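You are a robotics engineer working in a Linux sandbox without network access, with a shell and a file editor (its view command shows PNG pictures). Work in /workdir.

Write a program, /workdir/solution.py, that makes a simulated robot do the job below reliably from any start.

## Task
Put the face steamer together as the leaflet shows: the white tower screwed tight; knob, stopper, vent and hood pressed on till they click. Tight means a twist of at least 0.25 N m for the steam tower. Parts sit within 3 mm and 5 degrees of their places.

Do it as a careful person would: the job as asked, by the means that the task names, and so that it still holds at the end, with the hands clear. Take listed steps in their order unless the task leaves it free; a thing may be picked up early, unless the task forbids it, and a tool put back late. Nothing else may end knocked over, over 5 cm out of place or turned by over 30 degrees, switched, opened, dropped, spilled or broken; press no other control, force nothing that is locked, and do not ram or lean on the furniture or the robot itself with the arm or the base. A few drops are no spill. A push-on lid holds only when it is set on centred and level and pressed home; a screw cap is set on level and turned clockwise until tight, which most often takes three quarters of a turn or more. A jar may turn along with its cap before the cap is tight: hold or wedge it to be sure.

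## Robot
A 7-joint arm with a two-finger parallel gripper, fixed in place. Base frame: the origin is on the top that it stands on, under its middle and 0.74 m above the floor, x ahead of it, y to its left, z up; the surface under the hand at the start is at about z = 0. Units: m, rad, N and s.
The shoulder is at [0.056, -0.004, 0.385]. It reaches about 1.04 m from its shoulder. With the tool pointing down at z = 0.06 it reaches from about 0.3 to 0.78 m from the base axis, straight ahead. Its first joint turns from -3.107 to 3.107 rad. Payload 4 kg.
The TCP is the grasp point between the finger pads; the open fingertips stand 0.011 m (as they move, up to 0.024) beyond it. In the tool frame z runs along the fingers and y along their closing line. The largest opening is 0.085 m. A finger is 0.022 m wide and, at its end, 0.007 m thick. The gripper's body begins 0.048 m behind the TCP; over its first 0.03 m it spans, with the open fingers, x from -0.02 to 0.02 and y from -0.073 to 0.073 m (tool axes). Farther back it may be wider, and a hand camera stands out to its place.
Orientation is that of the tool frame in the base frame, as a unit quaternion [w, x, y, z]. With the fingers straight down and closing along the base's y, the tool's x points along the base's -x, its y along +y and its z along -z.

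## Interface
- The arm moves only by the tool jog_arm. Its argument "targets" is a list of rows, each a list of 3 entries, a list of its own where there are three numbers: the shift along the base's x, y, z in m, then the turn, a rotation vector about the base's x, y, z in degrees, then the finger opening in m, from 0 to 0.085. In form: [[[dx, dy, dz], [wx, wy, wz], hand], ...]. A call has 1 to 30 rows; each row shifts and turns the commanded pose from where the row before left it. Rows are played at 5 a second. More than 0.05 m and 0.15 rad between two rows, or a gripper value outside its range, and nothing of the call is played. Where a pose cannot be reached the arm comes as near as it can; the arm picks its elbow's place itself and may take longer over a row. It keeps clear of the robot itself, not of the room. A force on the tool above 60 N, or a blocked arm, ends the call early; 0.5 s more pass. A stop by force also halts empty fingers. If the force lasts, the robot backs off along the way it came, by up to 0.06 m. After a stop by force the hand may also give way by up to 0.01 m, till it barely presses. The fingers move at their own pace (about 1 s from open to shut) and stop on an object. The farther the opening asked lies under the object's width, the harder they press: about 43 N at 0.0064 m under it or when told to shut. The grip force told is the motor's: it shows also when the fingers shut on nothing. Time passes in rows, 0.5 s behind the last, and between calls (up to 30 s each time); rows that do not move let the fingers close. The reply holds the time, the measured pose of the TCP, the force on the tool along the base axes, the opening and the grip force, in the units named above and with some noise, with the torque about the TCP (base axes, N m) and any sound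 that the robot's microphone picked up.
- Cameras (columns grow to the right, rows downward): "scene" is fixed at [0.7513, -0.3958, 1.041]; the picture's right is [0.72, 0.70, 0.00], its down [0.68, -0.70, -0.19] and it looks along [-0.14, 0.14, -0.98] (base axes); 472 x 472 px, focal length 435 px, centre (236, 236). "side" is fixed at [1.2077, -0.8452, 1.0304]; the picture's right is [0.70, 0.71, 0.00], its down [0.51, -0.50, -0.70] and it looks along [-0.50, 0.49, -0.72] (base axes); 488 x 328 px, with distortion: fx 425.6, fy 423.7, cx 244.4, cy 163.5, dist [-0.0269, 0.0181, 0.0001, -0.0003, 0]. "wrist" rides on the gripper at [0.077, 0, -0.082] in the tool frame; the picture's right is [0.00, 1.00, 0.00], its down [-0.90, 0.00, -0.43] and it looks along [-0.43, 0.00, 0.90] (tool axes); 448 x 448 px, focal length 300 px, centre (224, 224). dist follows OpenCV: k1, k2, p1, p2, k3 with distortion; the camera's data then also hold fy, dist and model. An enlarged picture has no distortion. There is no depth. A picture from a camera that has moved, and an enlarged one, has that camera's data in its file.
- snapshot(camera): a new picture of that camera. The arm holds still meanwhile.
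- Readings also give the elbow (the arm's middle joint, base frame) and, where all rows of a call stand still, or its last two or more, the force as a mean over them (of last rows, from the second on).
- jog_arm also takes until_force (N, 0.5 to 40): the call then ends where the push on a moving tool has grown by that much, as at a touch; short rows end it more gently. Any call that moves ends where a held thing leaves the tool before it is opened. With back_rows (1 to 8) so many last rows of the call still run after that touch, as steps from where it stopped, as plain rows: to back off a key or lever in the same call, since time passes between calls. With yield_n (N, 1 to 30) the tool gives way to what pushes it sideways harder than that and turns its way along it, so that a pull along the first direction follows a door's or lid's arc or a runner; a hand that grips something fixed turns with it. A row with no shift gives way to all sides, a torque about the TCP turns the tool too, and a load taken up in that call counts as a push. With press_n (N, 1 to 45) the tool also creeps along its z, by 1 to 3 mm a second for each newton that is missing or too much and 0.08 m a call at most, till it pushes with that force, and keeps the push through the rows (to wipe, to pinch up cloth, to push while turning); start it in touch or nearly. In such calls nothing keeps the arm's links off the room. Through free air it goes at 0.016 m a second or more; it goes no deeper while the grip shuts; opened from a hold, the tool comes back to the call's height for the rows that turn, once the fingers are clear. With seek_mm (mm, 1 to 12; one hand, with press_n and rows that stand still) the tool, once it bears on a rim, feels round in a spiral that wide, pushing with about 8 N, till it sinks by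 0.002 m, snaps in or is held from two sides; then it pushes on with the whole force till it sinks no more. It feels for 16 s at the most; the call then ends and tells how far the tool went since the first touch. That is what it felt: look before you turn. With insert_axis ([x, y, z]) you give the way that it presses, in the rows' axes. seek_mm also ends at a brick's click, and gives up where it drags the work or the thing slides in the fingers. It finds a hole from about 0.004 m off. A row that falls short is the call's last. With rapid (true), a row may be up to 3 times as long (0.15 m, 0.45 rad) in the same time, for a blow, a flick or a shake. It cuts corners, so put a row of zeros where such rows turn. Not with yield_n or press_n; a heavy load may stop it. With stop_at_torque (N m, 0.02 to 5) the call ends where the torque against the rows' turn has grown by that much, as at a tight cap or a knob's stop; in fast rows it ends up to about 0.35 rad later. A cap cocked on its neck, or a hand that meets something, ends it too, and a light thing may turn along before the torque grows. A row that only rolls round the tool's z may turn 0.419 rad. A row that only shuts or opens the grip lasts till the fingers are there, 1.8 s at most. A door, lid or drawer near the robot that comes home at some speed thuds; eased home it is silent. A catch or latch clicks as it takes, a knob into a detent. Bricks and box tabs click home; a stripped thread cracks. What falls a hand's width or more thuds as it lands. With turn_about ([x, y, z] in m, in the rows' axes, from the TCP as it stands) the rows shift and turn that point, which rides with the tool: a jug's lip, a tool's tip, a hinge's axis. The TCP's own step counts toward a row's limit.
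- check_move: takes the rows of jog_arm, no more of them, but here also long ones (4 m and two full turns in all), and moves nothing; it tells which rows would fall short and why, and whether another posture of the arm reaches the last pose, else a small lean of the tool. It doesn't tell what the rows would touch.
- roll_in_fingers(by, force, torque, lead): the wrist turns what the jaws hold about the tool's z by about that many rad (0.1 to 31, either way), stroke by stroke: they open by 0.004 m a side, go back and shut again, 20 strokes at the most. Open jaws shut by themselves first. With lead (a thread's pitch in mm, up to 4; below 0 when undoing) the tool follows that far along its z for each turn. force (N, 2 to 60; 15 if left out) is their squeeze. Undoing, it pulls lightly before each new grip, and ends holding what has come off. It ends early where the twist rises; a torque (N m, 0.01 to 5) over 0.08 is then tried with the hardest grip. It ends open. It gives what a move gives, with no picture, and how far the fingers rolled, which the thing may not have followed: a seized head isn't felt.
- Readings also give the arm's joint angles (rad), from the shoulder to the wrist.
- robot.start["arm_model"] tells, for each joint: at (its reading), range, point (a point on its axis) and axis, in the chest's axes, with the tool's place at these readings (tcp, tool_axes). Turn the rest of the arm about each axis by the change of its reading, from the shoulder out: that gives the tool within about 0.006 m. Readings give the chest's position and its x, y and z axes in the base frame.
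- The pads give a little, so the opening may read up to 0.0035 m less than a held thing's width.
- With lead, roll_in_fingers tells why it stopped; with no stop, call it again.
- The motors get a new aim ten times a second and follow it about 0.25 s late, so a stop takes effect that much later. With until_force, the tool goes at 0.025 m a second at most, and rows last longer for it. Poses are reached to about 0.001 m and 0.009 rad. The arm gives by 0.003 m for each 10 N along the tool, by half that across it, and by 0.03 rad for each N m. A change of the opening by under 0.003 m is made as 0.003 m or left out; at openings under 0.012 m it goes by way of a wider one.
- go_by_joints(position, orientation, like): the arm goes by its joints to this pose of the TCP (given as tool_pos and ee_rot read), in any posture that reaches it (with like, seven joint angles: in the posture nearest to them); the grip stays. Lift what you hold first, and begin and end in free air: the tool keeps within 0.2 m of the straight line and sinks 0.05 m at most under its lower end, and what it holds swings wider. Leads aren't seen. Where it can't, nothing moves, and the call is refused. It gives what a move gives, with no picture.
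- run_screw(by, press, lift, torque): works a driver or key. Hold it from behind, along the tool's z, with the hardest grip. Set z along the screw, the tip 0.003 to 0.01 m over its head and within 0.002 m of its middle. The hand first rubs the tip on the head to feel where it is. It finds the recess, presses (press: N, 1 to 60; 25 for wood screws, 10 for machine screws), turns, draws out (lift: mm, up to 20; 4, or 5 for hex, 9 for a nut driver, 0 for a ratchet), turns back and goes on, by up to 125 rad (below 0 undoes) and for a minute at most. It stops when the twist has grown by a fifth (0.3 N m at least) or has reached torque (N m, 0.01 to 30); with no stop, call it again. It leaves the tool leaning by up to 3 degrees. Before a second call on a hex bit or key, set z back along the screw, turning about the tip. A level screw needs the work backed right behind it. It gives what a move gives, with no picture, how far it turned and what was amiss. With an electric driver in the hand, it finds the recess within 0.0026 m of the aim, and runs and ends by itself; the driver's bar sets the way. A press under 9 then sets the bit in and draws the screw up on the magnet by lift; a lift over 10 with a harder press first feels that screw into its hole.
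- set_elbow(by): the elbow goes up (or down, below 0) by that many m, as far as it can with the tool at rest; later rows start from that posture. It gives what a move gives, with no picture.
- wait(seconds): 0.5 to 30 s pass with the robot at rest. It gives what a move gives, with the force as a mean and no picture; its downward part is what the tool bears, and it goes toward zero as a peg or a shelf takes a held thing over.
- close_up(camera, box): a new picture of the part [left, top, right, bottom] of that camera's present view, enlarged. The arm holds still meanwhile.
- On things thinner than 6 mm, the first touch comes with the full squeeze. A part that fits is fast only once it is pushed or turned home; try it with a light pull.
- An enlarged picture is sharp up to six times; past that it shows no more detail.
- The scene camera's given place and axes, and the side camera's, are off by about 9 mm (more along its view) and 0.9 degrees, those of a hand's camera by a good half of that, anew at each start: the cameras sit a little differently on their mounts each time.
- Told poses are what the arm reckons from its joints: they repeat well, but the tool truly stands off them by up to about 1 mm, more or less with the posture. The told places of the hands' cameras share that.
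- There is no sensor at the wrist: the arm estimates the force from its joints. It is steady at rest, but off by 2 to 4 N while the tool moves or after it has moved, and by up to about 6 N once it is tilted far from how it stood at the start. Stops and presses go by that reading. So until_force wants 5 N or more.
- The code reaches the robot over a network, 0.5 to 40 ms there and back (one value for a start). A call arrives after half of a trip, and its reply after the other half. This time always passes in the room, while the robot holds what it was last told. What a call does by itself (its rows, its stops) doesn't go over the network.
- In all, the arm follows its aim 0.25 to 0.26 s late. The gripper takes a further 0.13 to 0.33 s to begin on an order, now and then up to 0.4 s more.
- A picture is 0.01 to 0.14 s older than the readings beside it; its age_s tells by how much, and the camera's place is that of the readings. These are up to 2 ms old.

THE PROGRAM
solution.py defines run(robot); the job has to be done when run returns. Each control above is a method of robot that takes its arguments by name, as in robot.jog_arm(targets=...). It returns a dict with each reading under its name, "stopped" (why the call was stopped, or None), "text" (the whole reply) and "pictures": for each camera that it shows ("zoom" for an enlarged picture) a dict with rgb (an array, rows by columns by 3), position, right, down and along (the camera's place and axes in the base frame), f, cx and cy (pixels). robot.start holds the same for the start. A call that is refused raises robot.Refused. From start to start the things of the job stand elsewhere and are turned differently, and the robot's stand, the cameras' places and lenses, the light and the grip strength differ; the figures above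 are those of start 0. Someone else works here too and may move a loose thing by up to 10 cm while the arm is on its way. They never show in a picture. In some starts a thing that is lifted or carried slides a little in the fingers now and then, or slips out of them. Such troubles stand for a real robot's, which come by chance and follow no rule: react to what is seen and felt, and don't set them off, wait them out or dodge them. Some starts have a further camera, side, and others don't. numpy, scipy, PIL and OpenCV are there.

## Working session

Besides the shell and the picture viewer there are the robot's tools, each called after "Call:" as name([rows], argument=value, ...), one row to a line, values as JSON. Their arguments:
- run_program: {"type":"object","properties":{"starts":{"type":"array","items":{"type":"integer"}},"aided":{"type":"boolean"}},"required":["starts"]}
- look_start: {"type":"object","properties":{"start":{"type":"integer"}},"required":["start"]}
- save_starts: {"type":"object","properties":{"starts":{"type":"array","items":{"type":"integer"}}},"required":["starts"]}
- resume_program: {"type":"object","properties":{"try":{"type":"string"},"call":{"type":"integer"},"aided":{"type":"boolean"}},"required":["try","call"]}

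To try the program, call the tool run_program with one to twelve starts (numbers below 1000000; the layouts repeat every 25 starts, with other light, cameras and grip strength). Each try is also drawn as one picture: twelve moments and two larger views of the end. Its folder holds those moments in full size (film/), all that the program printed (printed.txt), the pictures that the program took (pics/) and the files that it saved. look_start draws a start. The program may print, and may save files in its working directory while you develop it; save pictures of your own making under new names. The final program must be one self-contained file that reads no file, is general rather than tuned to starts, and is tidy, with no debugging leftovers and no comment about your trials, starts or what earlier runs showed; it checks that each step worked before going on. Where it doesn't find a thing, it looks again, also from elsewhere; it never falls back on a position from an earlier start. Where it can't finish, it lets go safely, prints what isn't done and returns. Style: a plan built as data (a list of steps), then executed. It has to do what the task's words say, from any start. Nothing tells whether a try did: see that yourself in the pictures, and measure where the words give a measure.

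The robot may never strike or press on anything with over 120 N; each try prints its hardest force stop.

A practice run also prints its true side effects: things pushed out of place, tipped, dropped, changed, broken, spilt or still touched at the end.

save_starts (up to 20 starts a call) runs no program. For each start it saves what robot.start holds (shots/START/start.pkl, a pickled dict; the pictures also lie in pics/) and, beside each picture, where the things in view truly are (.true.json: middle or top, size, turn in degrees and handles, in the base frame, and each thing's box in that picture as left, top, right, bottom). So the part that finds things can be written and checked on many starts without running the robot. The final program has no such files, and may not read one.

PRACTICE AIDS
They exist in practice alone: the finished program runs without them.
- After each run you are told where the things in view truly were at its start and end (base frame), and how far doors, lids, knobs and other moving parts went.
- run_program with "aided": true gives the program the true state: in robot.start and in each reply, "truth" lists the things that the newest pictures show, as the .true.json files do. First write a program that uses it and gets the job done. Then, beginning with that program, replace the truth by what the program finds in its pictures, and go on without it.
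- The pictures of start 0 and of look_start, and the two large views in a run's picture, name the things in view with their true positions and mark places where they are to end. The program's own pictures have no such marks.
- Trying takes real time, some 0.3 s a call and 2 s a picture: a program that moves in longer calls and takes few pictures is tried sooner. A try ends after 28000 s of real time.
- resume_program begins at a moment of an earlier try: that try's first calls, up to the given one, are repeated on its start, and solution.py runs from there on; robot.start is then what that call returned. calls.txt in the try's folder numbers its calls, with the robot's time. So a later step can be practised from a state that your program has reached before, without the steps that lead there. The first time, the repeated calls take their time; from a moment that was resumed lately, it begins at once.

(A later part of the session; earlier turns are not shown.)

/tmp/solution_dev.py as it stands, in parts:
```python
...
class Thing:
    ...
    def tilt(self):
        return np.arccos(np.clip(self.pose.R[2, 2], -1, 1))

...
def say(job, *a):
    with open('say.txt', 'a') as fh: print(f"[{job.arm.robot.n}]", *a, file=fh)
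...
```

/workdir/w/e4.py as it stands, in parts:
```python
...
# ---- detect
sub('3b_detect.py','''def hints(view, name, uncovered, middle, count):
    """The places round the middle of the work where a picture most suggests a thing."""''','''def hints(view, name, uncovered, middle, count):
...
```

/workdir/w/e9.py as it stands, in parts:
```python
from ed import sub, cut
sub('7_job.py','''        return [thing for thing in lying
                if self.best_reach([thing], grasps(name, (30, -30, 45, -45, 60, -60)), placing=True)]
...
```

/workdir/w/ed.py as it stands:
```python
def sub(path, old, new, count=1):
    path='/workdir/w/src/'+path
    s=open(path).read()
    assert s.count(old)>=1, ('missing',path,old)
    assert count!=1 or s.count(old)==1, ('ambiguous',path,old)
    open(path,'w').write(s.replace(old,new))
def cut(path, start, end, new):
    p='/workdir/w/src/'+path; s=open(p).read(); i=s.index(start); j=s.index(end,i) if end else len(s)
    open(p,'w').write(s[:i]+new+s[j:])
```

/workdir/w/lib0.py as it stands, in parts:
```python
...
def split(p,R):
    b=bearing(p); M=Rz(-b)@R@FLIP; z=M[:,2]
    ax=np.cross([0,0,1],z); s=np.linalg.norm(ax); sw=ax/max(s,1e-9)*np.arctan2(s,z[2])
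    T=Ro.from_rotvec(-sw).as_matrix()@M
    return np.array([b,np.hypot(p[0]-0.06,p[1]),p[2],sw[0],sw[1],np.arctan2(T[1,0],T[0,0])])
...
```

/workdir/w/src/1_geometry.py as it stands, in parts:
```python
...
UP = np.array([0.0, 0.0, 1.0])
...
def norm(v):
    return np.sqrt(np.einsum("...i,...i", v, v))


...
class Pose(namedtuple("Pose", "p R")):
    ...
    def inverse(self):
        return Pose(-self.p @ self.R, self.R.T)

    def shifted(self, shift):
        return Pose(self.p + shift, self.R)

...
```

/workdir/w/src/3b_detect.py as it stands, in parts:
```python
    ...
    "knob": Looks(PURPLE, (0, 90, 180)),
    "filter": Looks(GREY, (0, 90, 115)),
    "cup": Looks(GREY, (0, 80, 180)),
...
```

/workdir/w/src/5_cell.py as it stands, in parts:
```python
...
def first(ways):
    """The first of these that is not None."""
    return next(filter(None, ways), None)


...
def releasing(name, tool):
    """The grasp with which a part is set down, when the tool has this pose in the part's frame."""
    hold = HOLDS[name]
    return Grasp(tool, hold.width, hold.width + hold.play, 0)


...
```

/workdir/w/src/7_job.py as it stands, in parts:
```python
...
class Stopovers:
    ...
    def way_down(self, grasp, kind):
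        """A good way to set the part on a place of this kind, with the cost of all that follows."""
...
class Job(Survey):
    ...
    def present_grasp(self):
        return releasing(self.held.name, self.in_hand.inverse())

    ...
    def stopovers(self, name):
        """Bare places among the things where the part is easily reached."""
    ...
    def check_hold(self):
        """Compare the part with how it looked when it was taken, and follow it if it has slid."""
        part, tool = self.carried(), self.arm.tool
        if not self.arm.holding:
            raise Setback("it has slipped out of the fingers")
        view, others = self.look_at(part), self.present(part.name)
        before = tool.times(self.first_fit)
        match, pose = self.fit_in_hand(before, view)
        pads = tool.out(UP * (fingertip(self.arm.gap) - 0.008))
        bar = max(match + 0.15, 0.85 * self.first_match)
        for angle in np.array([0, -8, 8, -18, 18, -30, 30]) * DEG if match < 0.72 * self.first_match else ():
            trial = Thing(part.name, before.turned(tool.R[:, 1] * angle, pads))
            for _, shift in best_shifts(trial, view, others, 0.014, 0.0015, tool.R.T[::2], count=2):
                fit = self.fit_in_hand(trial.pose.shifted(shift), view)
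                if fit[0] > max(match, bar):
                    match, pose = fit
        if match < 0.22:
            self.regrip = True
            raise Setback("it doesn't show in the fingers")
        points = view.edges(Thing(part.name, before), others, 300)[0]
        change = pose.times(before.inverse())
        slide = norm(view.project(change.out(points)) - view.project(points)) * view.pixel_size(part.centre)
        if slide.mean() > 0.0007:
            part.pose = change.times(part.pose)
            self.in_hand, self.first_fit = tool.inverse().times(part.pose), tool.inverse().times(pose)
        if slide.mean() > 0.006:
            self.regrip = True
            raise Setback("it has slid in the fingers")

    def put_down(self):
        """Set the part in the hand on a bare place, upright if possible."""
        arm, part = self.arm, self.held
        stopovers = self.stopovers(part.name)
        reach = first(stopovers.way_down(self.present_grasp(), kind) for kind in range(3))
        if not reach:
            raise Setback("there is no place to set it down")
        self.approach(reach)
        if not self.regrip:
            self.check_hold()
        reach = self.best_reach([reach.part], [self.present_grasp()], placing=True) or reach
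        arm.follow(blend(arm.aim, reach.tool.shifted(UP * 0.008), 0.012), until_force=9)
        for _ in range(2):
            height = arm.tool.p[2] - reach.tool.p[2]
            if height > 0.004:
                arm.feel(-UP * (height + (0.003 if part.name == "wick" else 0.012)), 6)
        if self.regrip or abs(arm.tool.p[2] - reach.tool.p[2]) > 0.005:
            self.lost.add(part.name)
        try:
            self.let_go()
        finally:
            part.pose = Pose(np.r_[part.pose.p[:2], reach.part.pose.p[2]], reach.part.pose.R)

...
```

Call:
run_program(starts=[11,17,18,1,2,5], aided=true)

```text
start 11: the program ran to its end; ended at 947 s after 663 calls; force stops 0; side effects: none; picture: runs/038_start11/film.png
truly, at the start (base frame, m): steamer base middle [0.461, 0.232, 0.036], turned -171.0 degrees; scale filter middle [0.479, 0.382, 0.029], turned 17.0 degrees; teal boiler seal middle [0.299, 0.288, 0.004], turned -157.0 degrees; aroma cup middle [0.384, 0.39, 0.015], turned -127.0 degrees; lemon scent wick middle [0.238, 0.21, 0.018], turned 111.0 degrees; blue water tank middle [0.688, 0.13, 0.046], turned -56.0 degrees; timer knob middle [0.631, 0.205, 0.008], turned 57.0 degrees; steam tower middle [0.651, 0.377, 0.027], turned 48.0 degrees; purple steam vent middle [0.459, 0.066, 0.018], turned 127.0 degrees; steam hood middle [0.933, 0.295, 0.033], turned -115.0 degrees; tank stopper middle [0.828, -0.033, 0.01], turned -7.0 degrees
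truly, at the end (base frame, m): steamer base middle [0.461, 0.231, 0.036], turned -172.0 degrees; scale filter middle [0.504, 0.229, 0.058], turned 1.0 degrees; teal boiler seal middle [0.504, 0.229, 0.056], turned 174.0 degrees; aroma cup middle [0.504, 0.229, 0.127], turned -142.0 degrees; lemon scent wick middle [0.503, 0.23, 0.134], turned 97.0 degrees; blue water tank middle [0.414, 0.212, 0.074], turned -42.0 degrees; timer knob middle [0.448, 0.266, 0.062], turned 86.0 degrees; steam tower middle [0.504, 0.229, 0.097], turned -166.0 degrees; purple steam vent middle [0.504, 0.229, 0.139], turned 142.0 degrees; steam hood middle [0.504, 0.229, 0.16], turned -107.0 degrees; tank stopper middle [0.414, 0.212, 0.121], turned 22.0 degrees; steamer leaflet middle [0.683, 0.544, 0.133], turned 2.0 degrees
knob: in place
filter: in place
seal: in place
tower: in place
cup: in place
wick: in place
tank: in place
stopper: in place
vent: in place
hood: in place

start 17: the program ran to its end; ended at 856 s after 624 calls; force stops 0; side effects: none; picture: runs/038_start17/film.png
truly, at the start (base frame, m): steamer base middle [0.487, 0.383, 0.036], turned 3.0 degrees; scale filter middle [0.448, 0.228, 0.029], turned 171.0 degrees; teal boiler seal middle [0.395, 0.125, 0.004], turned -161.0 degrees; aroma cup middle [0.386, 0.273, 0.015], turned 0.0 degrees; lemon scent wick middle [0.308, 0.192, 0.018], turned -50.0 degrees; blue water tank middle [0.619, 0.071, 0.046], turned 21.0 degrees; timer knob middle [0.863, 0.167, 0.008], turned 168.0 degrees; steam tower middle [0.533, 0.245, 0.027], turned 52.0 degrees; purple steam vent middle [0.718, 0.094, 0.018], turned -66.0 degrees; steam hood middle [0.808, 0.346, 0.033], turned 80.0 degrees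; tank stopper middle [0.713, -0.009, 0.01], turned 4.0 degrees; red spindle cap middle [-0.03, 0.338, 0.008], turned 0.0 degrees
truly, at the end (base frame, m): steamer base middle [0.487, 0.384, 0.036], turned 3.0 degrees; scale filter middle [0.445, 0.39, 0.058], turned -176.0 degrees; teal boiler seal middle [0.445, 0.39, 0.056], turned -132.0 degrees; aroma cup middle [0.445, 0.389, 0.127], turned 0.0 degrees; lemon scent wick middle [0.444, 0.389, 0.134], turned -55.0 degrees; blue water tank middle [0.537, 0.399, 0.074], turned 14.0 degrees; timer knob middle [0.497, 0.347, 0.062], turned -163.0 degrees; steam tower middle [0.445, 0.39, 0.097], turned -145.0 degrees; purple steam vent middle [0.445, 0.39, 0.139], turned -34.0 degrees; steam hood middle [0.445, 0.39, 0.16], turned 108.0 degrees; tank stopper middle [0.537, 0.399, 0.121], turned 49.0 degrees; steamer leaflet middle [0.716, 0.56, 0.133], turned -1.0 degrees
knob: in place
filter: in place
seal: in place
tower: in place
cup: in place
wick: the arm did not get where it should (stopped in row 4: the held thing left the tool; the commanded pose is now the measured one)
wick: in place
tank: the arm did not get where it should (the held thing left the tool; the commanded pose is now the measured one)
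tank: in place
stopper: in place
vent: in place
hood: in place

start 18: the program ran to its end; ended at 259 s after 198 calls; force stops 0; side effects: none; picture: runs/038_start18/film.png
truly, at the start (base frame, m): steamer base middle [0.137, -0.422, 0.036], turned -45.0 degrees; scale filter middle [-0.007, -0.569, 0.029], turned 47.0 degrees; teal boiler seal middle [0.186, -0.199, 0.004], turned -16.0 degrees; aroma cup middle [-0.028, -0.361, 0.015], turned -125.0 degrees; lemon scent wick middle [0.031, -0.281, 0.018], turned 50.0 degrees; blue water tank middle [0.207, -0.337, 0.046], turned 31.0 degrees; timer knob middle [0.28, -0.394, 0.008], turned 36.0 degrees; steam tower middle [0.05, -0.48, 0.027], turned 67.0 degrees; purple steam vent middle [0.202, -0.706, 0.018], turned 14.0 degrees; steam hood middle [0.38, -0.567, 0.033], turned 10.0 degrees; tank stopper middle [0.163, -0.579, 0.01], turned -163.0 degrees
truly, at the end (base frame, m): steamer base middle [0.137, -0.422, 0.036], turned -45.0 degrees; scale filter middle [0.113, -0.386, 0.058], turned 62.0 degrees; teal boiler seal middle [0.113, -0.387, 0.074], turned -93.0 degrees; aroma cup middle [-0.028, -0.361, 0.015], turned -125.0 degrees; lemon scent wick middle [0.031, -0.281, 0.018], turned 50.0 degrees; blue water tank middle [0.207, -0.337, 0.046], turned 31.0 degrees; timer knob middle [0.116, -0.454, 0.062], turned 21.0 degrees; steam tower middle [0.05, -0.48, 0.027], turned 67.0 degrees; purple steam vent middle [0.202, -0.706, 0.018], turned 14.0 degrees; steam hood middle [0.38, -0.567, 0.033], turned 10.0 degrees; tank stopper middle [0.163, -0.579, 0.01], turned -163.0 degrees; steamer leaflet middle [0.497, -0.345, 0.133], turned -44.0 degrees
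knob: in place
filter: in place
seal: it does not go onto its seat
seal: there is no place to set it down
seal: there is no place to set it down
seal: there is no place to set it down
seal: there is no place to set it down
seal: there is no place to set it down
seal: there is no place to set it down
seal: there is no place to set it down
seal: there is no place to set it down
seal: there is no place to set it down
Stopped: there is no place to set it down. Not fitted: seal, tower, cup, wick, tank, stopper, vent, hood.

start 1: the program ran to its end; ended at 769 s after 581 calls; force stops 0; side effects: none; picture: runs/038_start1/film.png
truly, at the start (base frame, m): steamer base middle [0.532, -0.181, 0.036], turned -5.0 degrees; scale filter middle [0.429, -0.356, 0.029], turned 95.0 degrees; teal boiler seal middle [0.3, -0.384, 0.004], turned 128.0 degrees; aroma cup middle [0.379, -0.12, 0.015], turned -86.0 degrees; lemon scent wick middle [0.39, -0.196, 0.018], turned -2.0 degrees; blue water tank middle [0.723, -0.267, 0.046], turned 24.0 degrees; timer knob middle [0.424, -0.298, 0.008], turned -80.0 degrees; steam tower middle [0.35, -0.01, 0.027], turned -22.0 degrees; purple steam vent middle [0.597, -0.309, 0.018], turned 100.0 degrees; steam hood middle [0.742, -0.089, 0.033], turned -14.0 degrees; tank stopper middle [0.719, -0.382, 0.01], turned 50.0 degrees
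truly, at the end (base frame, m): steamer base middle [0.532, -0.181, 0.036], turned -5.0 degrees; scale filter middle [0.491, -0.169, 0.058], turned 109.0 degrees; teal boiler seal middle [0.492, -0.169, 0.056], turned 170.0 degrees; aroma cup middle [0.492, -0.169, 0.127], turned -102.0 degrees; lemon scent wick middle [0.491, -0.169, 0.134], turned 13.0 degrees; blue water tank middle [0.584, -0.173, 0.074], turned 24.0 degrees; timer knob middle [0.537, -0.218, 0.062], turned -53.0 degrees; steam tower middle [0.491, -0.169, 0.097], turned 142.0 degrees; purple steam vent middle [0.491, -0.169, 0.139], turned 145.0 degrees; steam hood middle [0.491, -0.169, 0.16], turned -13.0 degrees; tank stopper middle [0.584, -0.173, 0.121], turned 79.0 degrees; steamer leaflet middle [0.645, 0.112, 0.133], turned 0.0 degrees
knob: in place
filter: in place
seal: the arm did not get where it should (stopped in row 4: the held thing left the tool; the commanded pose is now the measured one)
seal: in place
tower: in place
cup: in place
wick: in place
tank: in place
stopper: in place
vent: in place
hood: in place

start 2: the program ran to its end; ended at 992 s after 687 calls; force stops 0; side effects: none; picture: runs/038_start2/film.png
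truly, at the start (base frame, m): steamer base middle [0.405, 0.196, 0.036], turned -144.0 degrees; scale filter middle [0.418, 0.002, 0.029], turned -6.0 degrees; teal boiler seal middle [0.602, 0.093, 0.004], turned -56.0 degrees; aroma cup middle [0.583, -0.025, 0.015], turned -108.0 degrees; lemon scent wick middle [0.511, -0.061, 0.018], turned 111.0 degrees; blue water tank middle [0.696, 0.509, 0.046], turned 2.0 degrees; timer knob middle [0.526, 0.135, 0.008], turned -154.0 degrees; steam tower middle [0.334, -0.1, 0.027], turned 47.0 degrees; purple steam vent middle [0.731, 0.372, 0.018], turned 131.0 degrees; steam hood middle [0.575, 0.362, 0.033], turned 40.0 degrees; tank stopper middle [0.698, 0.292, 0.01], turned -159.0 degrees; steamer leaflet middle [0.353, 0.504, 0.133], turned 46.0 degrees
truly, at the end (base frame, m): steamer base middle [0.405, 0.197, 0.036], turned -144.0 degrees; scale filter middle [0.444, 0.215, 0.058], turned 9.0 degrees; teal boiler seal middle [0.444, 0.215, 0.056], turned -39.0 degrees; aroma cup middle [0.444, 0.215, 0.127], turned 38.0 degrees; lemon scent wick middle [0.443, 0.215, 0.134], turned 142.0 degrees; blue water tank middle [0.373, 0.157, 0.074], turned 32.0 degrees; timer knob middle [0.377, 0.222, 0.062], turned -138.0 degrees; steam tower middle [0.444, 0.215, 0.097], turned -154.0 degrees; purple steam vent middle [0.444, 0.215, 0.139], turned 116.0 degrees; steam hood middle [0.444, 0.215, 0.16], turned 19.0 degrees; tank stopper middle [0.373, 0.157, 0.121], turned -159.0 degrees; steamer leaflet middle [0.353, 0.504, 0.133], turned 46.0 degrees
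knob: in place
filter: in place
seal: in place
tower: in place
cup: the arm did not get where it should (stopped in row 6: the held thing left the tool; the commanded pose is now the measured one)
cup: in place
wick: in place
tank: in place
stopper: in place
vent: it has slid too far in the fingers
vent: in place
hood: in place

start 5: the program ran to its end; ended at 762 s after 576 calls; force stops 0; side effects: none; picture: runs/038_start5/film.png
truly, at the start (base frame, m): steamer base middle [0.329, 0.294, 0.036], turned 112.0 degrees; scale filter middle [0.468, 0.208, 0.029], turned -141.0 degrees; teal boiler seal middle [0.35, 0.077, 0.004], turned -100.0 degrees; aroma cup middle [0.174, 0.279, 0.015], turned 17.0 degrees; lemon scent wick middle [0.185, 0.351, 0.018], turned 83.0 degrees; blue water tank middle [0.432, 0.134, 0.046], turned 79.0 degrees; timer knob middle [0.848, 0.161, 0.008], turned 44.0 degrees; steam tower middle [0.199, 0.021, 0.027], turned 11.0 degrees; purple steam vent middle [0.602, 0.159, 0.018], turned -5.0 degrees; steam hood middle [0.688, 0.35, 0.033], turned -109.0 degrees; tank stopper middle [0.645, 0.238, 0.01], turned 95.0 degrees
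truly, at the end (base frame, m): steamer base middle [0.33, 0.295, 0.036], turned 111.0 degrees; scale filter middle [0.337, 0.253, 0.057], turned -128.0 degrees; teal boiler seal middle [0.338, 0.253, 0.056], turned -79.0 degrees; aroma cup middle [0.337, 0.252, 0.127], turned -13.0 degrees; lemon scent wick middle [0.337, 0.253, 0.134], turned 53.0 degrees; blue water tank middle [0.301, 0.338, 0.074], turned 124.0 degrees; timer knob middle [0.362, 0.315, 0.062], turned 103.0 degrees; steam tower middle [0.337, 0.253, 0.097], turned -129.0 degrees; purple steam vent middle [0.337, 0.253, 0.139], turned 25.0 degrees; steam hood middle [0.337, 0.253, 0.16], turned -75.0 degrees; tank stopper middle [0.301, 0.338, 0.121], turned 140.0 degrees; steamer leaflet middle [0.595, 0.562, 0.133], turned 0.0 degrees
knob: in place
filter: in place
seal: it is no longer where it was
seal: in place
tower: in place
cup: in place
wick: in place
tank: in place
stopper: in place
vent: in place
hood: in place
```

```bash
cd /workdir; cat /tmp/t2.txt; grep -A22 "PICK seal" runs/038_start18/say.txt | cut -c1-200; sed -n '150,190p' runs/038_start18/trace.txt | grep -v -E "snapshot|close_up" | sed 's/{.position.*} |/|/' | cut -c1-250; ls runs/038_start18 | grep seal
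```

```text
knob 180 5/5 cpu45 3 3 3 4 4
filter 115 3/5 cpu11 [L0 room33 refind no way to tak] 3 3 3 [L11 room25 refind no way to tak]
tower 180 5/5 cpu63 3 4 4 4 3
stopper 180 5/5 cpu53 4 3 4 4 3
tank 180 5/5 cpu80 3 3 3 4 4
[151] PICK seal cost 1.08 lean 0 tool 0 [ 0.191 -0.222  0.028] [  0.  -22.8  27.5] 0.0259
[156] sight seal [0.73 0.83] err[1 0 0] tilt0/0 gap 0.026 0.0
[158] sight seal [0.74 0.76] err[1 0 0] tilt0/0 gap 0.026 0.0
[162] sight seal [0.48 0.65] err[1 0 0] tilt0/0 gap 0.0076 51.7
[162] in hand seal [  0.3 -22.3  27.4] [0.1 0.  0.1]
[167] hold seal [0.7  0.68] 0.72 slid [0. 0. 0.] [0. 0. 0.] err[1 0 0] tilt0/0 foot 106.8 [0.107, 0.115] 0.0076 51.5
[169] seat [0.67 0.3 ] err[1 0] tilt0/0
[173] hold seal [0.67 0.67] 0.72 slid [ 0.8 -0.  -2.3] [ 0.   0.9 -0. ] err[ 1 -1  2] tilt1/0 foot 72.2 [0.07, 0.078] 0.0076 52.8
[173] BACK OFF it does not go onto its seat
[175] BACK OFF there is no place to set it down
[177] BACK OFF there is no place to set it down
[179] BACK OFF there is no place to set it down
[181] BACK OFF there is no place to set it down
[183] BACK OFF there is no place to set it down
[185] BACK OFF there is no place to set it down
[187] BACK OFF there is no place to set it down
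[189] BACK OFF there is no place to set it down
[191] BACK OFF there is no place to set it down
152 jog_arm 1 [0. 0. 0.] 0.0259  | t203.7 p[ 114.5 -387.3  140.2] F[-0.7, 2.3, -3.3] M[-0.46, -0.19, -0.08] g0.026 0.1 q[-1.78  0.69 -0.5   2.02  0.6   0.57 -0.18] ['mean force: [-0.58, 2.34, -3.38]']
153 go_by_joints    | t206.4 p[ 191.5 -221.3  131.2] F[-2.9, 2.1, -3.0] M[-0.43, -0.41, 0.0] g0.026 0.2 q[-1.73  0.8  -1.    2.44  1.31  0.67 -0.08] []
155 jog_arm 6 [  1.7   0.5 -68.5] 0.0259 {'until_force': 9} | t210.0 p[ 192.8 -220.1   62.7] F[1.4, 1.2, 0.0] M[-0.42, 0.12, -0.09] g0.026 0.0 q[-1.61  1.01 -0.82  2.47  1.76  0.68 -0.46] []
157 jog_arm 3 [ -0.1   0.2 -35. ] 0.0259 {'until_force': 9} | t212.1 p[ 193.1 -220.4   27.5] F[0.8, 0.5, -1.2] M[-0.25, 0.1, -0.05] g0.026 0.0 q[-1.59  1.14 -0.78  2.45  1.93  0.75 -0.58] []
159 jog_arm 1 [0. 0. 0.] 0.0119  | t213.4 p[ 193.  -220.3   27.5] F[0.7, 0.7, -1.0] M[-0.26, 0.09, -0.05] g0.012 0.0 q[-1.59  1.14 -0.78  2.45  1.93  0.75 -0.58] ['mean force: [0.81, 0.74, -1.16]']
160 jog_arm 1 [0. 0. 0.] 0.0  | t214.5 p[ 193.1 -220.3   27.5] F[0.8, 0.5, -1.1] M[-0.24, 0.12, -0.06] g0.0076 51.4 q[-1.59  1.14 -0.78  2.45  1.93  0.75 -0.58] ['mean force: [0.77, 0.72, -1.12]']
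161 jog_arm 2 [0. 0. 0.] 0.0  | t215.4 p[ 193.1 -220.3   27.5] F[1.0, 0.5, -1.2] M[-0.23, 0.12, -0.05] g0.0076 51.7 q[-1.59  1.14 -0.78  2.45  1.93  0.75 -0.58] ['mean force: [0.77, 0.71, -1.14]']
163 jog_arm 3 [ 0.  0. 30.] 0.0  | t216.7 p[ 193.1 -220.2   58. ] F[-2.4, 2.8, -2.0] M[-0.63, -0.29, -0.14] g0.0076 52.2 q[-1.6   1.03 -0.81  2.47  1.79  0.69 -0.49] []
164 jog_arm 4 [ 0.  0. 77.] 0.0  | t218.1 p[ 192.6 -220.4  134.6] F[-0.5, 1.7, -4.4] M[-0.47, -0.18, -0.04] g0.0076 51.5 q[-1.71  0.76 -0.97  2.44  1.29  0.64 -0.07] []
165 go_by_joints    | t220.1 p[  94.8 -397.5  134.4] F[-0.4, 1.6, -1.5] M[-0.31, -0.1, 0.08] g0.0076 51.5 q[-1.96  0.78 -0.72  2.    0.84  0.68 -0.35] []
168 jog_arm 1 [-0.3  0.1 -9. ] 0.0 {'until_force': 9} | t221.4 p[  94.2 -398.1  125.1] F[-3.3, 0.2, -0.5] M[-0.23, -0.46, 0.02] g0.0076 51.8 q[-1.95  0.8  -0.7   2.    0.86  0.66 -0.36] []
170 jog_arm 1 [-0.1  0.4 -8. ] 0.0 {'until_force': 9} | t222.5 p[  94.8 -397.   117.5] F[-1.5, 0.6, -0.8] M[-0.29, -0.22, 0.06] g0.0076 52.6 q[-1.94  0.81 -0.68  2.01  0.88  0.64 -0.38] []
171 jog_arm 1 [-0.4 -0.4 -0. ] 0.0  | t223.2 p[  93.9 -397.5  117. ] F[-0.8, 0.6, -0.4] M[-0.25, -0.08, 0.05] g0.0076 51.8 q[-1.94  0.82 -0.68  2.    0.88  0.64 -0.38] []
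172 jog_arm 12 [  0.    0.  -23.5] 0.0 {'until_force': 6} | t226.1 p[  94.1 -398.2   97.5] F[-0.9, 0.8, -0.2] M[-0.47, -0.08, 0.0] g0.0076 52.8 q[-1.91  0.85 -0.62  2.01  0.92  0.59 -0.41] ['stopped in row 12: the force on the tool changed by as much
174 jog_arm 2 [-0.   0.  35.3] 0.0  | t227.2 p[  93.6 -397.6  133.8] F[-1.1, 3.7, -2.9] M[-0.78, -0.18, 0.03] g0.0076 51.7 q[-1.96  0.78 -0.7   2.    0.83  0.67 -0.33] []
176 jog_arm 1 [0. 0. 0.] 0.0  | t229.9 p[  94.2 -397.9  133.3] F[-0.6, 3.6, -2.0] M[-0.77, -0.12, 0.06] g0.0076 51.6 q[-1.96  0.78 -0.7   2.    0.83  0.67 -0.33] ['mean force: [-0.51, 3.42, -2.18]']
178 jog_arm 1 [0. 0. 0.] 0.0  | t232.7 p[  94.2 -397.9  133.3] F[-0.6, 3.2, -2.3] M[-0.69, -0.12, 0.06] g0.0076 52.0 q[-1.96  0.78 -0.7   2.    0.83  0.67 -0.33] ['mean force: [-0.53, 3.38, -2.2]']
180 jog_arm 1 [0. 0. 0.] 0.0  | t235.3 p[  94.2 -397.9  133.3] F[-0.5, 3.4, -2.2] M[-0.73, -0.1, 0.06] g0.0076 51.8 q[-1.96  0.78 -0.7   2.    0.83  0.67 -0.33] ['mean force: [-0.53, 3.38, -2.18]']
182 jog_arm 1 [0. 0. 0.] 0.0  | t238.0 p[  94.2 -397.9  133.3] F[-0.5, 3.2, -2.1] M[-0.71, -0.11, 0.06] g0.0076 52.1 q[-1.96  0.78 -0.7   2.    0.83  0.67 -0.33] ['mean force: [-0.51, 3.36, -2.14]']
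184 jog_arm 1 [0. 0. 0.] 0.0  | t240.7 p[  94.2 -397.9  133.3] F[-0.4, 3.5, -2.1] M[-0.73, -0.08, 0.06] g0.0076 52.3 q[-1.96  0.78 -0.7   2.    0.83  0.67 -0.33] ['mean force: [-0.52, 3.36, -2.14]']
186 jog_arm 1 [0. 0. 0.] 0.0  | t243.4 p[  94.2 -397.9  133.3] F[-0.6, 3.3, -2.2] M[-0.72, -0.12, 0.07] g0.0076 51.5 q[-1.96  0.78 -0.7   2.    0.83  0.67 -0.33] ['mean force: [-0.5, 3.38, -2.14]']
188 jog_arm 1 [0. 0. 0.] 0.0  | t246.0 p[  94.2 -397.9  133.3] F[-0.5, 3.6, -2.3] M[-0.76, -0.1, 0.06] g0.0076 51.8 q[-1.96  0.78 -0.7   2.    0.83  0.67 -0.33] ['mean force: [-0.53, 3.37, -2.1]']
190 jog_arm 1 [0. 0. 0.] 0.0  | t248.6 p[  94.2 -397.9  133.3] F[-0.5, 3.1, -2.1] M[-0.69, -0.1, 0.06] g0.0076 51.6 q[-1.96  0.78 -0.7   2.    0.83  0.67 -0.33] ['mean force: [-0.5, 3.4, -2.13]']
0057_confirm_seal.jpg
0156_sight_seal.jpg
0158_sight_seal.jpg
0162_sight_seal.jpg
0167_hold_seal.jpg
0169_seat_seal.jpg
0173_hold_seal.jpg
```

```bash
cd /workdir; cat > /tmp/sl.py <<'E'
import glob,re,numpy as np
n=0
for f in sorted(glob.glob('runs/03[1-9]*/say.txt')):
    for l in open(f):
        m=re.match(r'\[(\d+)\] hold (\w+) \[([^\]]*)\] ([\d.]+) slid \[([^\]]*)\] \[([^\]]*)\] err\[([^\]]*)\] tilt(\d+)/(\d+) foot ([\d.]+) \[([\d.]+)',l)
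        if m:
            n+=1; s=np.array(m.group(5).split(),float); r=np.array(m.group(6).split(),float); dz=float(m.group(10))-1000*float(m.group(11))
            if np.linalg.norm(s)>2.2 or abs(dz)>2.2 and m.group(9) in '012': print(f.split('/')[1].replace('start',''),m.group(1),m.group(2),m.group(3),m.group(4),s[::2],r[1],'err',m.group(7),'tilt',m.group(8),m.group(9),'dz %.1f'%dz,'foot',m.group(10))
print(n)
E
python3 /tmp/sl.py | grep -v "^032_11" | cut -c1-130; N=9 python3 w/rep.py 038 11 17 2 | cut -c1-170
```

```text
032_13 535 hood 0.61 0.41 0.48 [ 1.5 -2.1] 1.5 err 0 0 0 tilt 2 3 dz 3.5 foot 175.5
032_4 193 filter 0.55 0.78 0.73 [ -4.6 -16. ] -20.7 err  5 -3 15 tilt 21 0 dz 16.4 foot 123.4
032_4 197 filter 0.58 0.81 0.73 [-3.5  0.3] -4.3 err  0  0 14 tilt 4 20 dz 20.4 foot 105.4
032_7 85 knob 0.48 0.85 0.5 [0. 0.] 0.0 err  0  0 -1 tilt 1 12 dz 2.5 foot 60.5
032_9 219 tower 0.47 0.98 0.61 [-0.6  1.2] -0.3 err  0  0 -2 tilt 0 1 dz -2.3 foot 104.7
032_9 439 stopper 0.49 0.7  0.93 [ 2.4 -1. ] 2.1 err 0 1 1 tilt 2 0 dz 1.1 foot 169.1
032_9 448 stopper 0.47 0.78 0.93 [0. 0.] 0.0 err 1 1 1 tilt 1 2 dz 2.4 foot 113.4
034_19 252 tower 0.58 1.   0.43 [-3.5  0.7] -1.0 err 0 1 0 tilt 1 1 dz 1.5 foot 103.5
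034_4 209 seal 0.62 0.67 0.76 [-2.3  2.6] -1.5 err -1  0 -3 tilt 2 0 dz -2.8 foot 104.2
034_4 214 seal 0.69 0.65 0.76 [ 1.6 -1.8] 0.3 err -1 -1 -2 tilt 0 1 dz -0.9 foot 70.1
034_4 408 cup 0.6  0.68 0.69 [ 4.3 -1.2] 5.4 err  3 -1  0 tilt 6 0 dz -0.2 foot 111.8
037_15 244 tower 0.55 0.99 0.67 [-1.3  2.3] 0.3 err  0 -2 -3 tilt 0 1 dz -1.8 foot 104.2
037_6 481 stopper 0.51 0.75 0.73 [ 2.7 -1.2] 0.8 err  0 -1  2 tilt 1 0 dz 2.0 foot 169.0
038_11 279 tower 0.49 0.96 0.48 [0. 0.] 0.0 err  0 -1  3 tilt 0 1 dz 3.9 foot 106.9
038_17 520 stopper 0.64 0.75 0.63 [ 1.1 -2.6] 0.0 err 0 2 1 tilt 0 1 dz 1.3 foot 113.3
038_17 561 vent 0.48 0.73 0.56 [ 0.4 -5. ] 1.8 err 0 0 1 tilt 2 0 dz 1.7 foot 124.7
038_18 127 filter 0.67 0.71 0.78 [-0.   2.8] 1.2 err  1  1 -3 tilt 1 0 dz -2.0 foot 104.0
038_18 132 filter 0.6  0.54 0.78 [0. 0.] 0.0 err  1  1 -2 tilt 0 1 dz -2.5 foot 61.5
038_18 173 seal 0.67 0.67 0.72 [ 0.8 -2.3] 0.9 err  1 -1  2 tilt 1 0 dz 2.2 foot 72.2
038_2 244 tower 0.59 0.83 0.66 [0.4 3.7] 1.1 err -1 -1  0 tilt 1 0 dz -0.4 foot 103.6
038_2 589 vent 0.56 0.88 0.67 [-1.4 -2.4] -3.3 err  0 -1  0 tilt 3 3 dz 1.2 foot 169.2
549
== 038_start11 survey[94] knob[134] filt[176] seal[235] put put Mz0.77 towe[419] cup[451] wick[480] tank[509] stop[552] vent[593] put hood[662]
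   [110] hold knob [0.82 0.75] 0.77 slid [-0. 0. 1.1] [-0. -0.2 0. ] err[ 0 -1 0] tilt0/0 foot 106.7 [0.107, 0.123] 0.0252 34.3
   [115] hold knob [0.77 0.74] 0.77 slid [ 0.4 -0. -1.5] [0. 0.4 0. ] err[1 0 1] tilt0/0 foot 55.6 [0.055, 0.071] 0.0252 34.0
   [187] sight seal [0.41 0.64] err[0 0 0] tilt0/0 gap 0.0081 43.8
   [271] sight tower [0.51 0.97] err[4 0 0] tilt90/91 gap 0.0524 25.8
   [279] hold tower [0.49 0.96] 0.48 slid [0. 0. 0.] [0. 0. 0.] err[ 0 -1 3] tilt0/1 foot 106.9 [0.103, 0.178] 0.0524 25.3
   [293] sight tower [0.31 0.89] err[0 0 0] tilt0/0 gap 0.0716 0.0
   [428] sight cup [0.35 1. ] err[0 0 0] tilt0/0 gap 0.058 0.0
   [607] sight hood [0.2 0.41] err[ 1 3 -3] tilt0/4 gap 0.0036 39.4
   [613] hold hood [0.42 0.36] 0.53 slid [0. 0. 0.] [0. 0. 0.] err[ 0 3 -3] tilt0/4 foot 171.5 [0.17, 0.244] 0.0036 38.6
   ... 10
== 038_start17 survey[71] knob[112] filt[158] seal[212] put Mz0.53 towe[346] cup[375] wick[422] put tank[497] stop[538] vent[579] hood[623]
   [79] sight knob [0.29 1. ] err[0 1 0] tilt0/0 gap 0.0432 0.0
   [83] sight knob [0.34 0.78] err[0 1 0] tilt0/0 gap 0.0257 38.9
   [211] seat [0.62 0.61] err[0 2] tilt0/0
   [232] hold tower [0.62 0.98] 0.59 slid [-1.4 -0. 1. ] [ 0. 0.4 -0. ] err[ 1 0 -1] tilt0/0 foot 105.8 [0.107, 0.181] 0.0524 28.8
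   [257] seat [0.73 0.28] err[0 2] tilt0/0
   [357] sight cup [0.34 0.91] err[0 1 0] tilt0/0 gap 0.0383 29.4
   [389] BACK OFF the arm did not get where it should (stopped in row 4: the held thing left the tool; the commanded pose is now the measured one)
   [436] BACK OFF the arm did not get where it should (the held thing left the tool; the commanded pose is now the measured one)
   [436] ['heard: thud', 'stopped: the held thing left the tool; the commanded pose is now the measured one']
   ... 16
== 038_start2 survey[67] knob[107] filt[149] seal[199] put Mz0.92 towe[338] put put cup[469] wick[498] tank[529] stop[570] put vent[640] hood[686]
   [160] sight seal [0.41 0.65] err[0 0 0] tilt0/0 gap 0.0081 42.5
   [208] sight tower [0.34 0.93] err[-1 0 0] tilt90/91 gap 0.0716 0.0
   [221] hold tower [0.67 0.93] 0.61 slid [ 0.1 -0. -1.6] [-0. -0.1 0. ] err[-1 0 0] tilt0/1 foot 107.4 [0.107, 0.182] 0.0529 41.2
   [244] hold tower [0.59 0.83] 0.66 slid [0.4 0. 3.7] [ 0. 1.1 -0. ] err[-1 -1 0] tilt1/0 foot 103.6 [0.104, 0.179] 0.0521 41.8
   [353] BACK OFF the arm did not get where it should (stopped in row 6: the held thing left the tool; the commanded pose is now the measured one)
   [353] ['heard: thud', 'stopped in row 6: the held thing left the tool; the commanded pose is now the measured one']
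   [358] confirm cup False [0.59 0.66] err[-1 -1 0] tilt180/180
   [389] PICK cup cost 4.80 lean 120 tool 60 [0.547 0.035 0.024] [15.8 0. 6.2] 0.058
   [426] sight cup [0.36 1. ] err[0 0 0] tilt80/80 gap 0.0583 0.1
   ... 12
```

```bash
cd /workdir/w; cat > /tmp/e6.py <<'E'
from ed import sub, cut
sub('7_job.py','''        if slide.mean() > 0.0007:''','''        if slide.mean() > 0.001:''')
sub('7_job.py','''        reach = first(stopovers.way_down(self.present_grasp(), kind) for kind in range(3))
        if not reach:
''','''        # A part that has slid up the fingers is let go just over the table.
        holds = [releasing(part.name, self.in_hand.inverse().shifted(UP * fall)) for fall in (0, 0.004, 0.01)]
        reach = first(stopovers.way_down(grasp, kind) for kind in range(3) for grasp in holds)
        if not reach:
            self.regrip = False
''')
sub('3b_detect.py','''(0, 90, 115)''','''(0, 90)''')
E
PYTHONPATH=. python3 /tmp/e6.py; cd ..; python3 w/build.py w/dev/common.py w/dev/watch.py; cat /tmp/t2.txt | tail -6
```

```text
knob 180 5/5 cpu45 3 3 3 4 4
filter 115 3/5 cpu11 [L0 room33 refind no way to tak] 3 3 3 [L11 room25 refind no way to tak]
tower 180 5/5 cpu63 3 4 4 4 3
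stopper 180 5/5 cpu53 4 3 4 4 3
tank 180 5/5 cpu80 3 3 3 4 4
```

Call:
run_program(starts=[18,3,25,33,34,37,38,29], aided=true)

```text
start 18: the program ran to its end; ended at 803 s after 597 calls; force stops 0; side effects: none; picture: runs/039_start18/film.png
truly, at the start (base frame, m): steamer base middle [0.137, -0.422, 0.036], turned -45.0 degrees; scale filter middle [-0.007, -0.569, 0.029], turned 47.0 degrees; teal boiler seal middle [0.186, -0.199, 0.004], turned -16.0 degrees; aroma cup middle [-0.028, -0.361, 0.015], turned -125.0 degrees; lemon scent wick middle [0.031, -0.281, 0.018], turned 50.0 degrees; blue water tank middle [0.207, -0.337, 0.046], turned 31.0 degrees; timer knob middle [0.28, -0.394, 0.008], turned 36.0 degrees; steam tower middle [0.05, -0.48, 0.027], turned 67.0 degrees; purple steam vent middle [0.202, -0.706, 0.018], turned 14.0 degrees; steam hood middle [0.38, -0.567, 0.033], turned 10.0 degrees; tank stopper middle [0.163, -0.579, 0.01], turned -163.0 degrees
truly, at the end (base frame, m): steamer base middle [0.155, -0.412, 0.036], turned -54.0 degrees; scale filter middle [0.137, -0.373, 0.058], turned 53.0 degrees; teal boiler seal middle [0.137, -0.373, 0.056], turned -104.0 degrees; aroma cup middle [0.137, -0.372, 0.127], turned -109.0 degrees; lemon scent wick middle [0.137, -0.372, 0.134], turned 65.0 degrees; blue water tank middle [0.194, -0.446, 0.074], turned -44.0 degrees; timer knob middle [0.129, -0.44, 0.062], turned 12.0 degrees; steam tower middle [0.137, -0.373, 0.097], turned 113.0 degrees; purple steam vent middle [0.137, -0.373, 0.139], turned 15.0 degrees; steam hood middle [0.137, -0.373, 0.16], turned -5.0 degrees; tank stopper middle [0.194, -0.446, 0.121], turned -148.0 degrees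; steamer leaflet middle [0.497, -0.345, 0.133], turned -44.0 degrees
knob: in place
filter: in place
seal: it has slid too far in the fingers
seal: in place
tower: the base has been moved
tower: in place
cup: in place
wick: in place
tank: in place
stopper: in place
vent: in place
hood: in place

start 3: the program ran to its end; ended at 780 s after 565 calls; force stops 0; side effects: none; picture: runs/039_start3/film.png
truly, at the start (base frame, m): steamer base middle [0.187, -0.478, 0.036], turned -50.0 degrees; scale filter middle [0.109, -0.317, 0.029], turned -34.0 degrees; teal boiler seal middle [0.051, -0.565, 0.004], turned -30.0 degrees; aroma cup middle [0.213, -0.302, 0.015], turned -91.0 degrees; lemon scent wick middle [0.08, -0.262, 0.018], turned -118.0 degrees; blue water tank middle [0.324, -0.609, 0.046], turned -19.0 degrees; timer knob middle [0.255, -0.4, 0.008], turned -159.0 degrees; steam tower middle [-0.013, -0.426, 0.027], turned 176.0 degrees; purple steam vent middle [0.101, -0.674, 0.018], turned 30.0 degrees; steam hood middle [0.499, -0.657, 0.033], turned 86.0 degrees; tank stopper middle [0.301, -0.799, 0.01], turned -114.0 degrees; steamer leaflet middle [0.534, -0.377, 0.133], turned -45.0 degrees
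truly, at the end (base frame, m): steamer base middle [0.185, -0.478, 0.036], turned -49.0 degrees; scale filter middle [0.164, -0.441, 0.058], turned -34.0 degrees; teal boiler seal middle [0.164, -0.442, 0.056], turned -14.0 degrees; aroma cup middle [0.164, -0.441, 0.127], turned -105.0 degrees; lemon scent wick middle [0.164, -0.441, 0.134], turned -118.0 degrees; blue water tank middle [0.227, -0.509, 0.074], turned -18.0 degrees; timer knob middle [0.162, -0.509, 0.062], turned 127.0 degrees; steam tower middle [0.164, -0.441, 0.097], turned -99.0 degrees; purple steam vent middle [0.164, -0.441, 0.139], turned 30.0 degrees; steam hood middle [0.164, -0.441, 0.16], turned 73.0 degrees; tank stopper middle [0.227, -0.509, 0.121], turned -100.0 degrees; steamer leaflet middle [0.534, -0.377, 0.133], turned -45.0 degrees
knob: in place
filter: in place
seal: in place
tower: in place
cup: in place
wick: in place
tank: in place
stopper: in place
vent: in place
hood: in place

start 25: the program ran to its end; ended at 863 s after 639 calls; force stops 0; side effects: none; picture: runs/039_start25/film.png
truly, at the start (base frame, m): steamer base middle [0.459, -0.248, 0.036], turned -93.0 degrees; scale filter middle [0.521, -0.061, 0.029], turned -86.0 degrees; teal boiler seal middle [0.357, -0.085, 0.004], turned 75.0 degrees; aroma cup middle [0.128, -0.27, 0.015], turned -83.0 degrees; lemon scent wick middle [0.354, 0.02, 0.018], turned -33.0 degrees; blue water tank middle [0.337, -0.189, 0.046], turned 38.0 degrees; timer knob middle [0.737, -0.232, 0.008], turned 176.0 degrees; steam tower middle [0.412, -0.426, 0.027], turned -6.0 degrees; purple steam vent middle [0.844, -0.302, 0.018], turned -68.0 degrees; steam hood middle [0.641, -0.093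, 0.033], turned -24.0 degrees; tank stopper middle [0.647, -0.296, 0.01], turned -42.0 degrees; steamer leaflet middle [0.645, 0.112, 0.133], turned 0.0 degrees
truly, at the end (base frame, m): steamer base middle [0.459, -0.248, 0.036], turned -95.0 degrees; scale filter middle [0.471, -0.207, 0.058], turned -103.0 degrees; teal boiler seal middle [0.471, -0.207, 0.056], turned 54.0 degrees; aroma cup middle [0.47, -0.207, 0.127], turned -23.0 degrees; lemon scent wick middle [0.471, -0.208, 0.134], turned -63.0 degrees; blue water tank middle [0.466, -0.299, 0.074], turned 8.0 degrees; timer knob middle [0.421, -0.253, 0.062], turned 159.0 degrees; steam tower middle [0.471, -0.207, 0.097], turned -157.0 degrees; purple steam vent middle [0.471, -0.207, 0.139], turned -39.0 degrees; steam hood middle [0.471, -0.207, 0.16], turned -69.0 degrees; tank stopper middle [0.466, -0.299, 0.121], turned -57.0 degrees; steamer leaflet middle [0.645, 0.112, 0.133], turned 0.0 degrees
knob: in place
filter: it is no longer where it was
filter: in place
seal: in place
tower: in place
cup: in place
wick: in place
tank: in place
stopper: in place
vent: in place
hood: in place

start 33: the program ran to its end; ended at 772 s after 566 calls; force stops 0; side effects: none; picture: runs/039_start33/film.png
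truly, at the start (base frame, m): steamer base middle [0.532, 0.111, 0.036], turned -135.0 degrees; scale filter middle [0.756, 0.123, 0.029], turned 51.0 degrees; teal boiler seal middle [0.594, 0.431, 0.004], turned 134.0 degrees; aroma cup middle [0.589, 0.309, 0.015], turned 42.0 degrees; lemon scent wick middle [0.675, 0.121, 0.018], turned -15.0 degrees; blue water tank middle [0.345, -0.03, 0.046], turned -35.0 degrees; timer knob middle [0.297, 0.067, 0.008], turned 9.0 degrees; steam tower middle [0.667, 0.228, 0.027], turned -103.0 degrees; purple steam vent middle [0.582, -0.001, 0.018], turned -63.0 degrees; steam hood middle [0.401, 0.266, 0.033], turned 41.0 degrees; tank stopper middle [0.322, -0.176, 0.01], turned 154.0 degrees; steamer leaflet middle [0.576, -0.251, 0.133], turned -131.0 degrees
truly, at the end (base frame, m): steamer base middle [0.533, 0.111, 0.036], turned -135.0 degrees; scale filter middle [0.569, 0.135, 0.058], turned 51.0 degrees; teal boiler seal middle [0.568, 0.135, 0.056], turned 103.0 degrees; aroma cup middle [0.568, 0.135, 0.127], turned 28.0 degrees; lemon scent wick middle [0.568, 0.135, 0.134], turned -15.0 degrees; blue water tank middle [0.506, 0.067, 0.074], turned -21.0 degrees; timer knob middle [0.501, 0.132, 0.062], turned 9.0 degrees; steam tower middle [0.568, 0.135, 0.097], turned 38.0 degrees; purple steam vent middle [0.568, 0.135, 0.139], turned -33.0 degrees; steam hood middle [0.568, 0.135, 0.16], turned 26.0 degrees; tank stopper middle [0.506, 0.067, 0.121], turned -161.0 degrees; steamer leaflet middle [0.576, -0.251, 0.133], turned -131.0 degrees
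knob: in place
filter: in place
seal: in place
tower: in place
cup: in place
wick: in place
tank: in place
stopper: in place
vent: in place
hood: in place

start 34: the program ran to its end; ended at 861 s after 635 calls; force stops 0; side effects: none; picture: runs/039_start34/film.png
truly, at the start (base frame, m): steamer base middle [0.384, 0.326, 0.036], turned 94.0 degrees; scale filter middle [0.538, 0.283, 0.029], turned 107.0 degrees; teal boiler seal middle [0.56, 0.154, 0.004], turned 179.0 degrees; aroma cup middle [0.165, 0.126, 0.015], turned -93.0 degrees; lemon scent wick middle [0.219, 0.349, 0.018], turned -109.0 degrees; blue water tank middle [0.529, 0.365, 0.046], turned -170.0 degrees; timer knob middle [0.672, 0.368, 0.008], turned -38.0 degrees; steam tower middle [0.343, 0.088, 0.027], turned 16.0 degrees; purple steam vent middle [0.659, 0.256, 0.018], turned 159.0 degrees; steam hood middle [0.867, 0.193, 0.033], turned -43.0 degrees; tank stopper middle [0.741, 0.19, 0.01], turned -163.0 degrees; red spindle cap middle [-0.08, 0.388, 0.008], turned 0.0 degrees
truly, at the end (base frame, m): steamer base middle [0.383, 0.325, 0.036], turned 95.0 degrees; scale filter middle [0.379, 0.283, 0.058], turned 123.0 degrees; teal boiler seal middle [0.379, 0.283, 0.056], turned -147.0 degrees; aroma cup middle [0.378, 0.283, 0.127], turned -63.0 degrees; lemon scent wick middle [0.378, 0.283, 0.134], turned -124.0 degrees; blue water tank middle [0.366, 0.375, 0.074], turned -171.0 degrees; timer knob middle [0.419, 0.337, 0.062], turned -23.0 degrees; steam tower middle [0.379, 0.283, 0.097], turned 143.0 degrees; purple steam vent middle [0.379, 0.283, 0.139], turned 174.0 degrees; steam hood middle [0.379, 0.283, 0.16], turned -25.0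 degrees; tank stopper middle [0.366, 0.375, 0.121], turned -128.0 degrees; steamer leaflet middle [0.606, 0.58, 0.133], turned -1.0 degrees
knob: in place
filter: in place
seal: things have been moved
seal: in place
tower: the arm did not get where it should (stopped in row 4: the held thing left the tool; the commanded pose is now the measured one)
tower: in place
cup: in place
wick: in place
tank: in place
stopper: in place
vent: in place
hood: in place

start 37: the program ran to its end; ended at 910 s after 675 calls; force stops 0; side effects: none; picture: runs/039_start37/film.png
truly, at the start (base frame, m): steamer base middle [0.516, 0.175, 0.036], turned -38.0 degrees; scale filter middle [0.641, 0.213, 0.029], turned -130.0 degrees; teal boiler seal middle [0.695, 0.376, 0.004], turned 51.0 degrees; aroma cup middle [0.615, 0.57, 0.015], turned -76.0 degrees; lemon scent wick middle [0.648, 0.296, 0.018], turned 62.0 degrees; blue water tank middle [0.439, 0.382, 0.046], turned 133.0 degrees; timer knob middle [0.528, -0.055, 0.008], turned 57.0 degrees; steam tower middle [0.69, 0.119, 0.027], turned 45.0 degrees; purple steam vent middle [0.355, 0.231, 0.018], turned -175.0 degrees; steam hood middle [0.349, 0.001, 0.033], turned -146.0 degrees; tank stopper middle [0.45, 0.06, 0.01], turned 47.0 degrees; steamer leaflet middle [0.646, -0.143, 0.133], turned -135.0 degrees
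truly, at the end (base frame, m): steamer base middle [0.516, 0.176, 0.036], turned -38.0 degrees; scale filter middle [0.488, 0.208, 0.058], turned -129.0 degrees; teal boiler seal middle [0.488, 0.208, 0.056], turned 39.0 degrees; aroma cup middle [0.488, 0.208, 0.127], turned -91.0 degrees; lemon scent wick middle [0.488, 0.208, 0.134], turned 62.0 degrees; blue water tank middle [0.564, 0.155, 0.074], turned 103.0 degrees; timer knob middle [0.5, 0.142, 0.062], turned 73.0 degrees; steam tower middle [0.488, 0.208, 0.097], turned -99.0 degrees; purple steam vent middle [0.488, 0.208, 0.139], turned -176.0 degrees; steam hood middle [0.488, 0.208, 0.16], turned -129.0 degrees; tank stopper middle [0.564, 0.155, 0.121], turned 47.0 degrees; steamer leaflet middle [0.646, -0.143, 0.133], turned -135.0 degrees
knob: in place
filter: things have been moved
filter: in place
seal: in place
tower: in place
cup: in place
wick: in place
tank: in place
stopper: in place
vent: in place
hood: in place

start 38: the program ran to its end; ended at 835 s after 607 calls; force stops 0; side effects: none; picture: runs/039_start38/film.png
truly, at the start (base frame, m): steamer base middle [0.408, -0.133, 0.036], turned -72.0 degrees; scale filter middle [0.237, -0.216, 0.029], turned 144.0 degrees; teal boiler seal middle [0.145, -0.307, 0.004], turned 65.0 degrees; aroma cup middle [0.481, -0.286, 0.015], turned 51.0 degrees; lemon scent wick middle [0.272, -0.302, 0.018], turned 1.0 degrees; blue water tank middle [0.585, -0.062, 0.046], turned -104.0 degrees; timer knob middle [0.725, -0.322, 0.008], turned 34.0 degrees; steam tower middle [0.606, -0.251, 0.027], turned -79.0 degrees; purple steam vent middle [0.501, -0.483, 0.018], turned 27.0 degrees; steam hood middle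 [0.932, -0.233, 0.033], turned 148.0 degrees; tank stopper middle [0.699, -0.115, 0.01], turned 135.0 degrees
truly, at the end (base frame, m): steamer base middle [0.407, -0.132, 0.036], turned -72.0 degrees; scale filter middle [0.402, -0.089, 0.058], turned 175.0 degrees; teal boiler seal middle [0.402, -0.089, 0.056], turned 126.0 degrees; aroma cup middle [0.402, -0.089, 0.127], turned 82.0 degrees; lemon scent wick middle [0.402, -0.089, 0.134], turned 47.0 degrees; blue water tank middle [0.434, -0.175, 0.074], turned -134.0 degrees; timer knob middle [0.374, -0.151, 0.062], turned 65.0 degrees; steam tower middle [0.402, -0.089, 0.097], turned 159.0 degrees; purple steam vent middle [0.402, -0.089, 0.139], turned 72.0 degrees; steam hood middle [0.402, -0.089, 0.16], turned 145.0 degrees; tank stopper middle [0.434, -0.175, 0.121], turned 119.0 degrees; steamer leaflet middle [0.634, 0.101, 0.133], turned 4.0 degrees
knob: in place
filter: in place
seal: in place
tower: in place
cup: in place
wick: in place
tank: in place
stopper: in place
vent: in place
hood: in place

start 29: the program ran to its end; ended at 853 s after 629 calls; force stops 0; side effects: none; picture: runs/039_start29/film.png
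truly, at the start (base frame, m): steamer base middle [0.436, -0.212, 0.036], turned -1.0 degrees; scale filter middle [0.336, -0.324, 0.029], turned 80.0 degrees; teal boiler seal middle [0.114, -0.248, 0.004], turned 144.0 degrees; aroma cup middle [-0.007, -0.22, 0.015], turned 87.0 degrees; lemon scent wick middle [0.435, -0.105, 0.018], turned -167.0 degrees; blue water tank middle [0.693, -0.405, 0.046], turned -1.0 degrees; timer knob middle [0.68, -0.283, 0.008], turned -137.0 degrees; steam tower middle [0.451, -0.382, 0.027], turned 99.0 degrees; purple steam vent middle [0.704, -0.055, 0.018], turned -6.0 degrees; steam hood middle [0.53, -0.078, 0.033], turned 96.0 degrees; tank stopper middle [0.791, -0.343, 0.01], turned 157.0 degrees
truly, at the end (base frame, m): steamer base middle [0.436, -0.213, 0.036], turned 1.0 degrees; scale filter middle [0.394, -0.205, 0.058], turned 96.0 degrees; teal boiler seal middle [0.394, -0.205, 0.056], turned 158.0 degrees; aroma cup middle [0.394, -0.205, 0.127], turned 163.0 degrees; lemon scent wick middle [0.394, -0.206, 0.134], turned 163.0 degrees; blue water tank middle [0.486, -0.2, 0.074], turned 14.0 degrees; timer knob middle [0.444, -0.249, 0.062], turned -104.0 degrees; steam tower middle [0.394, -0.205, 0.097], turned 172.0 degrees; purple steam vent middle [0.394, -0.205, 0.139], turned -36.0 degrees; steam hood middle [0.394, -0.205, 0.16], turned 66.0 degrees; tank stopper middle [0.486, -0.2, 0.121], turned 158.0 degrees; steamer leaflet middle [0.67, 0.109, 0.133], turned 0.0 degrees
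knob: it is no longer where it was
knob: in place
filter: in place
seal: in place
tower: in place
cup: in place
wick: in place
tank: in place
stopper: in place
vent: in place
hood: in place
```

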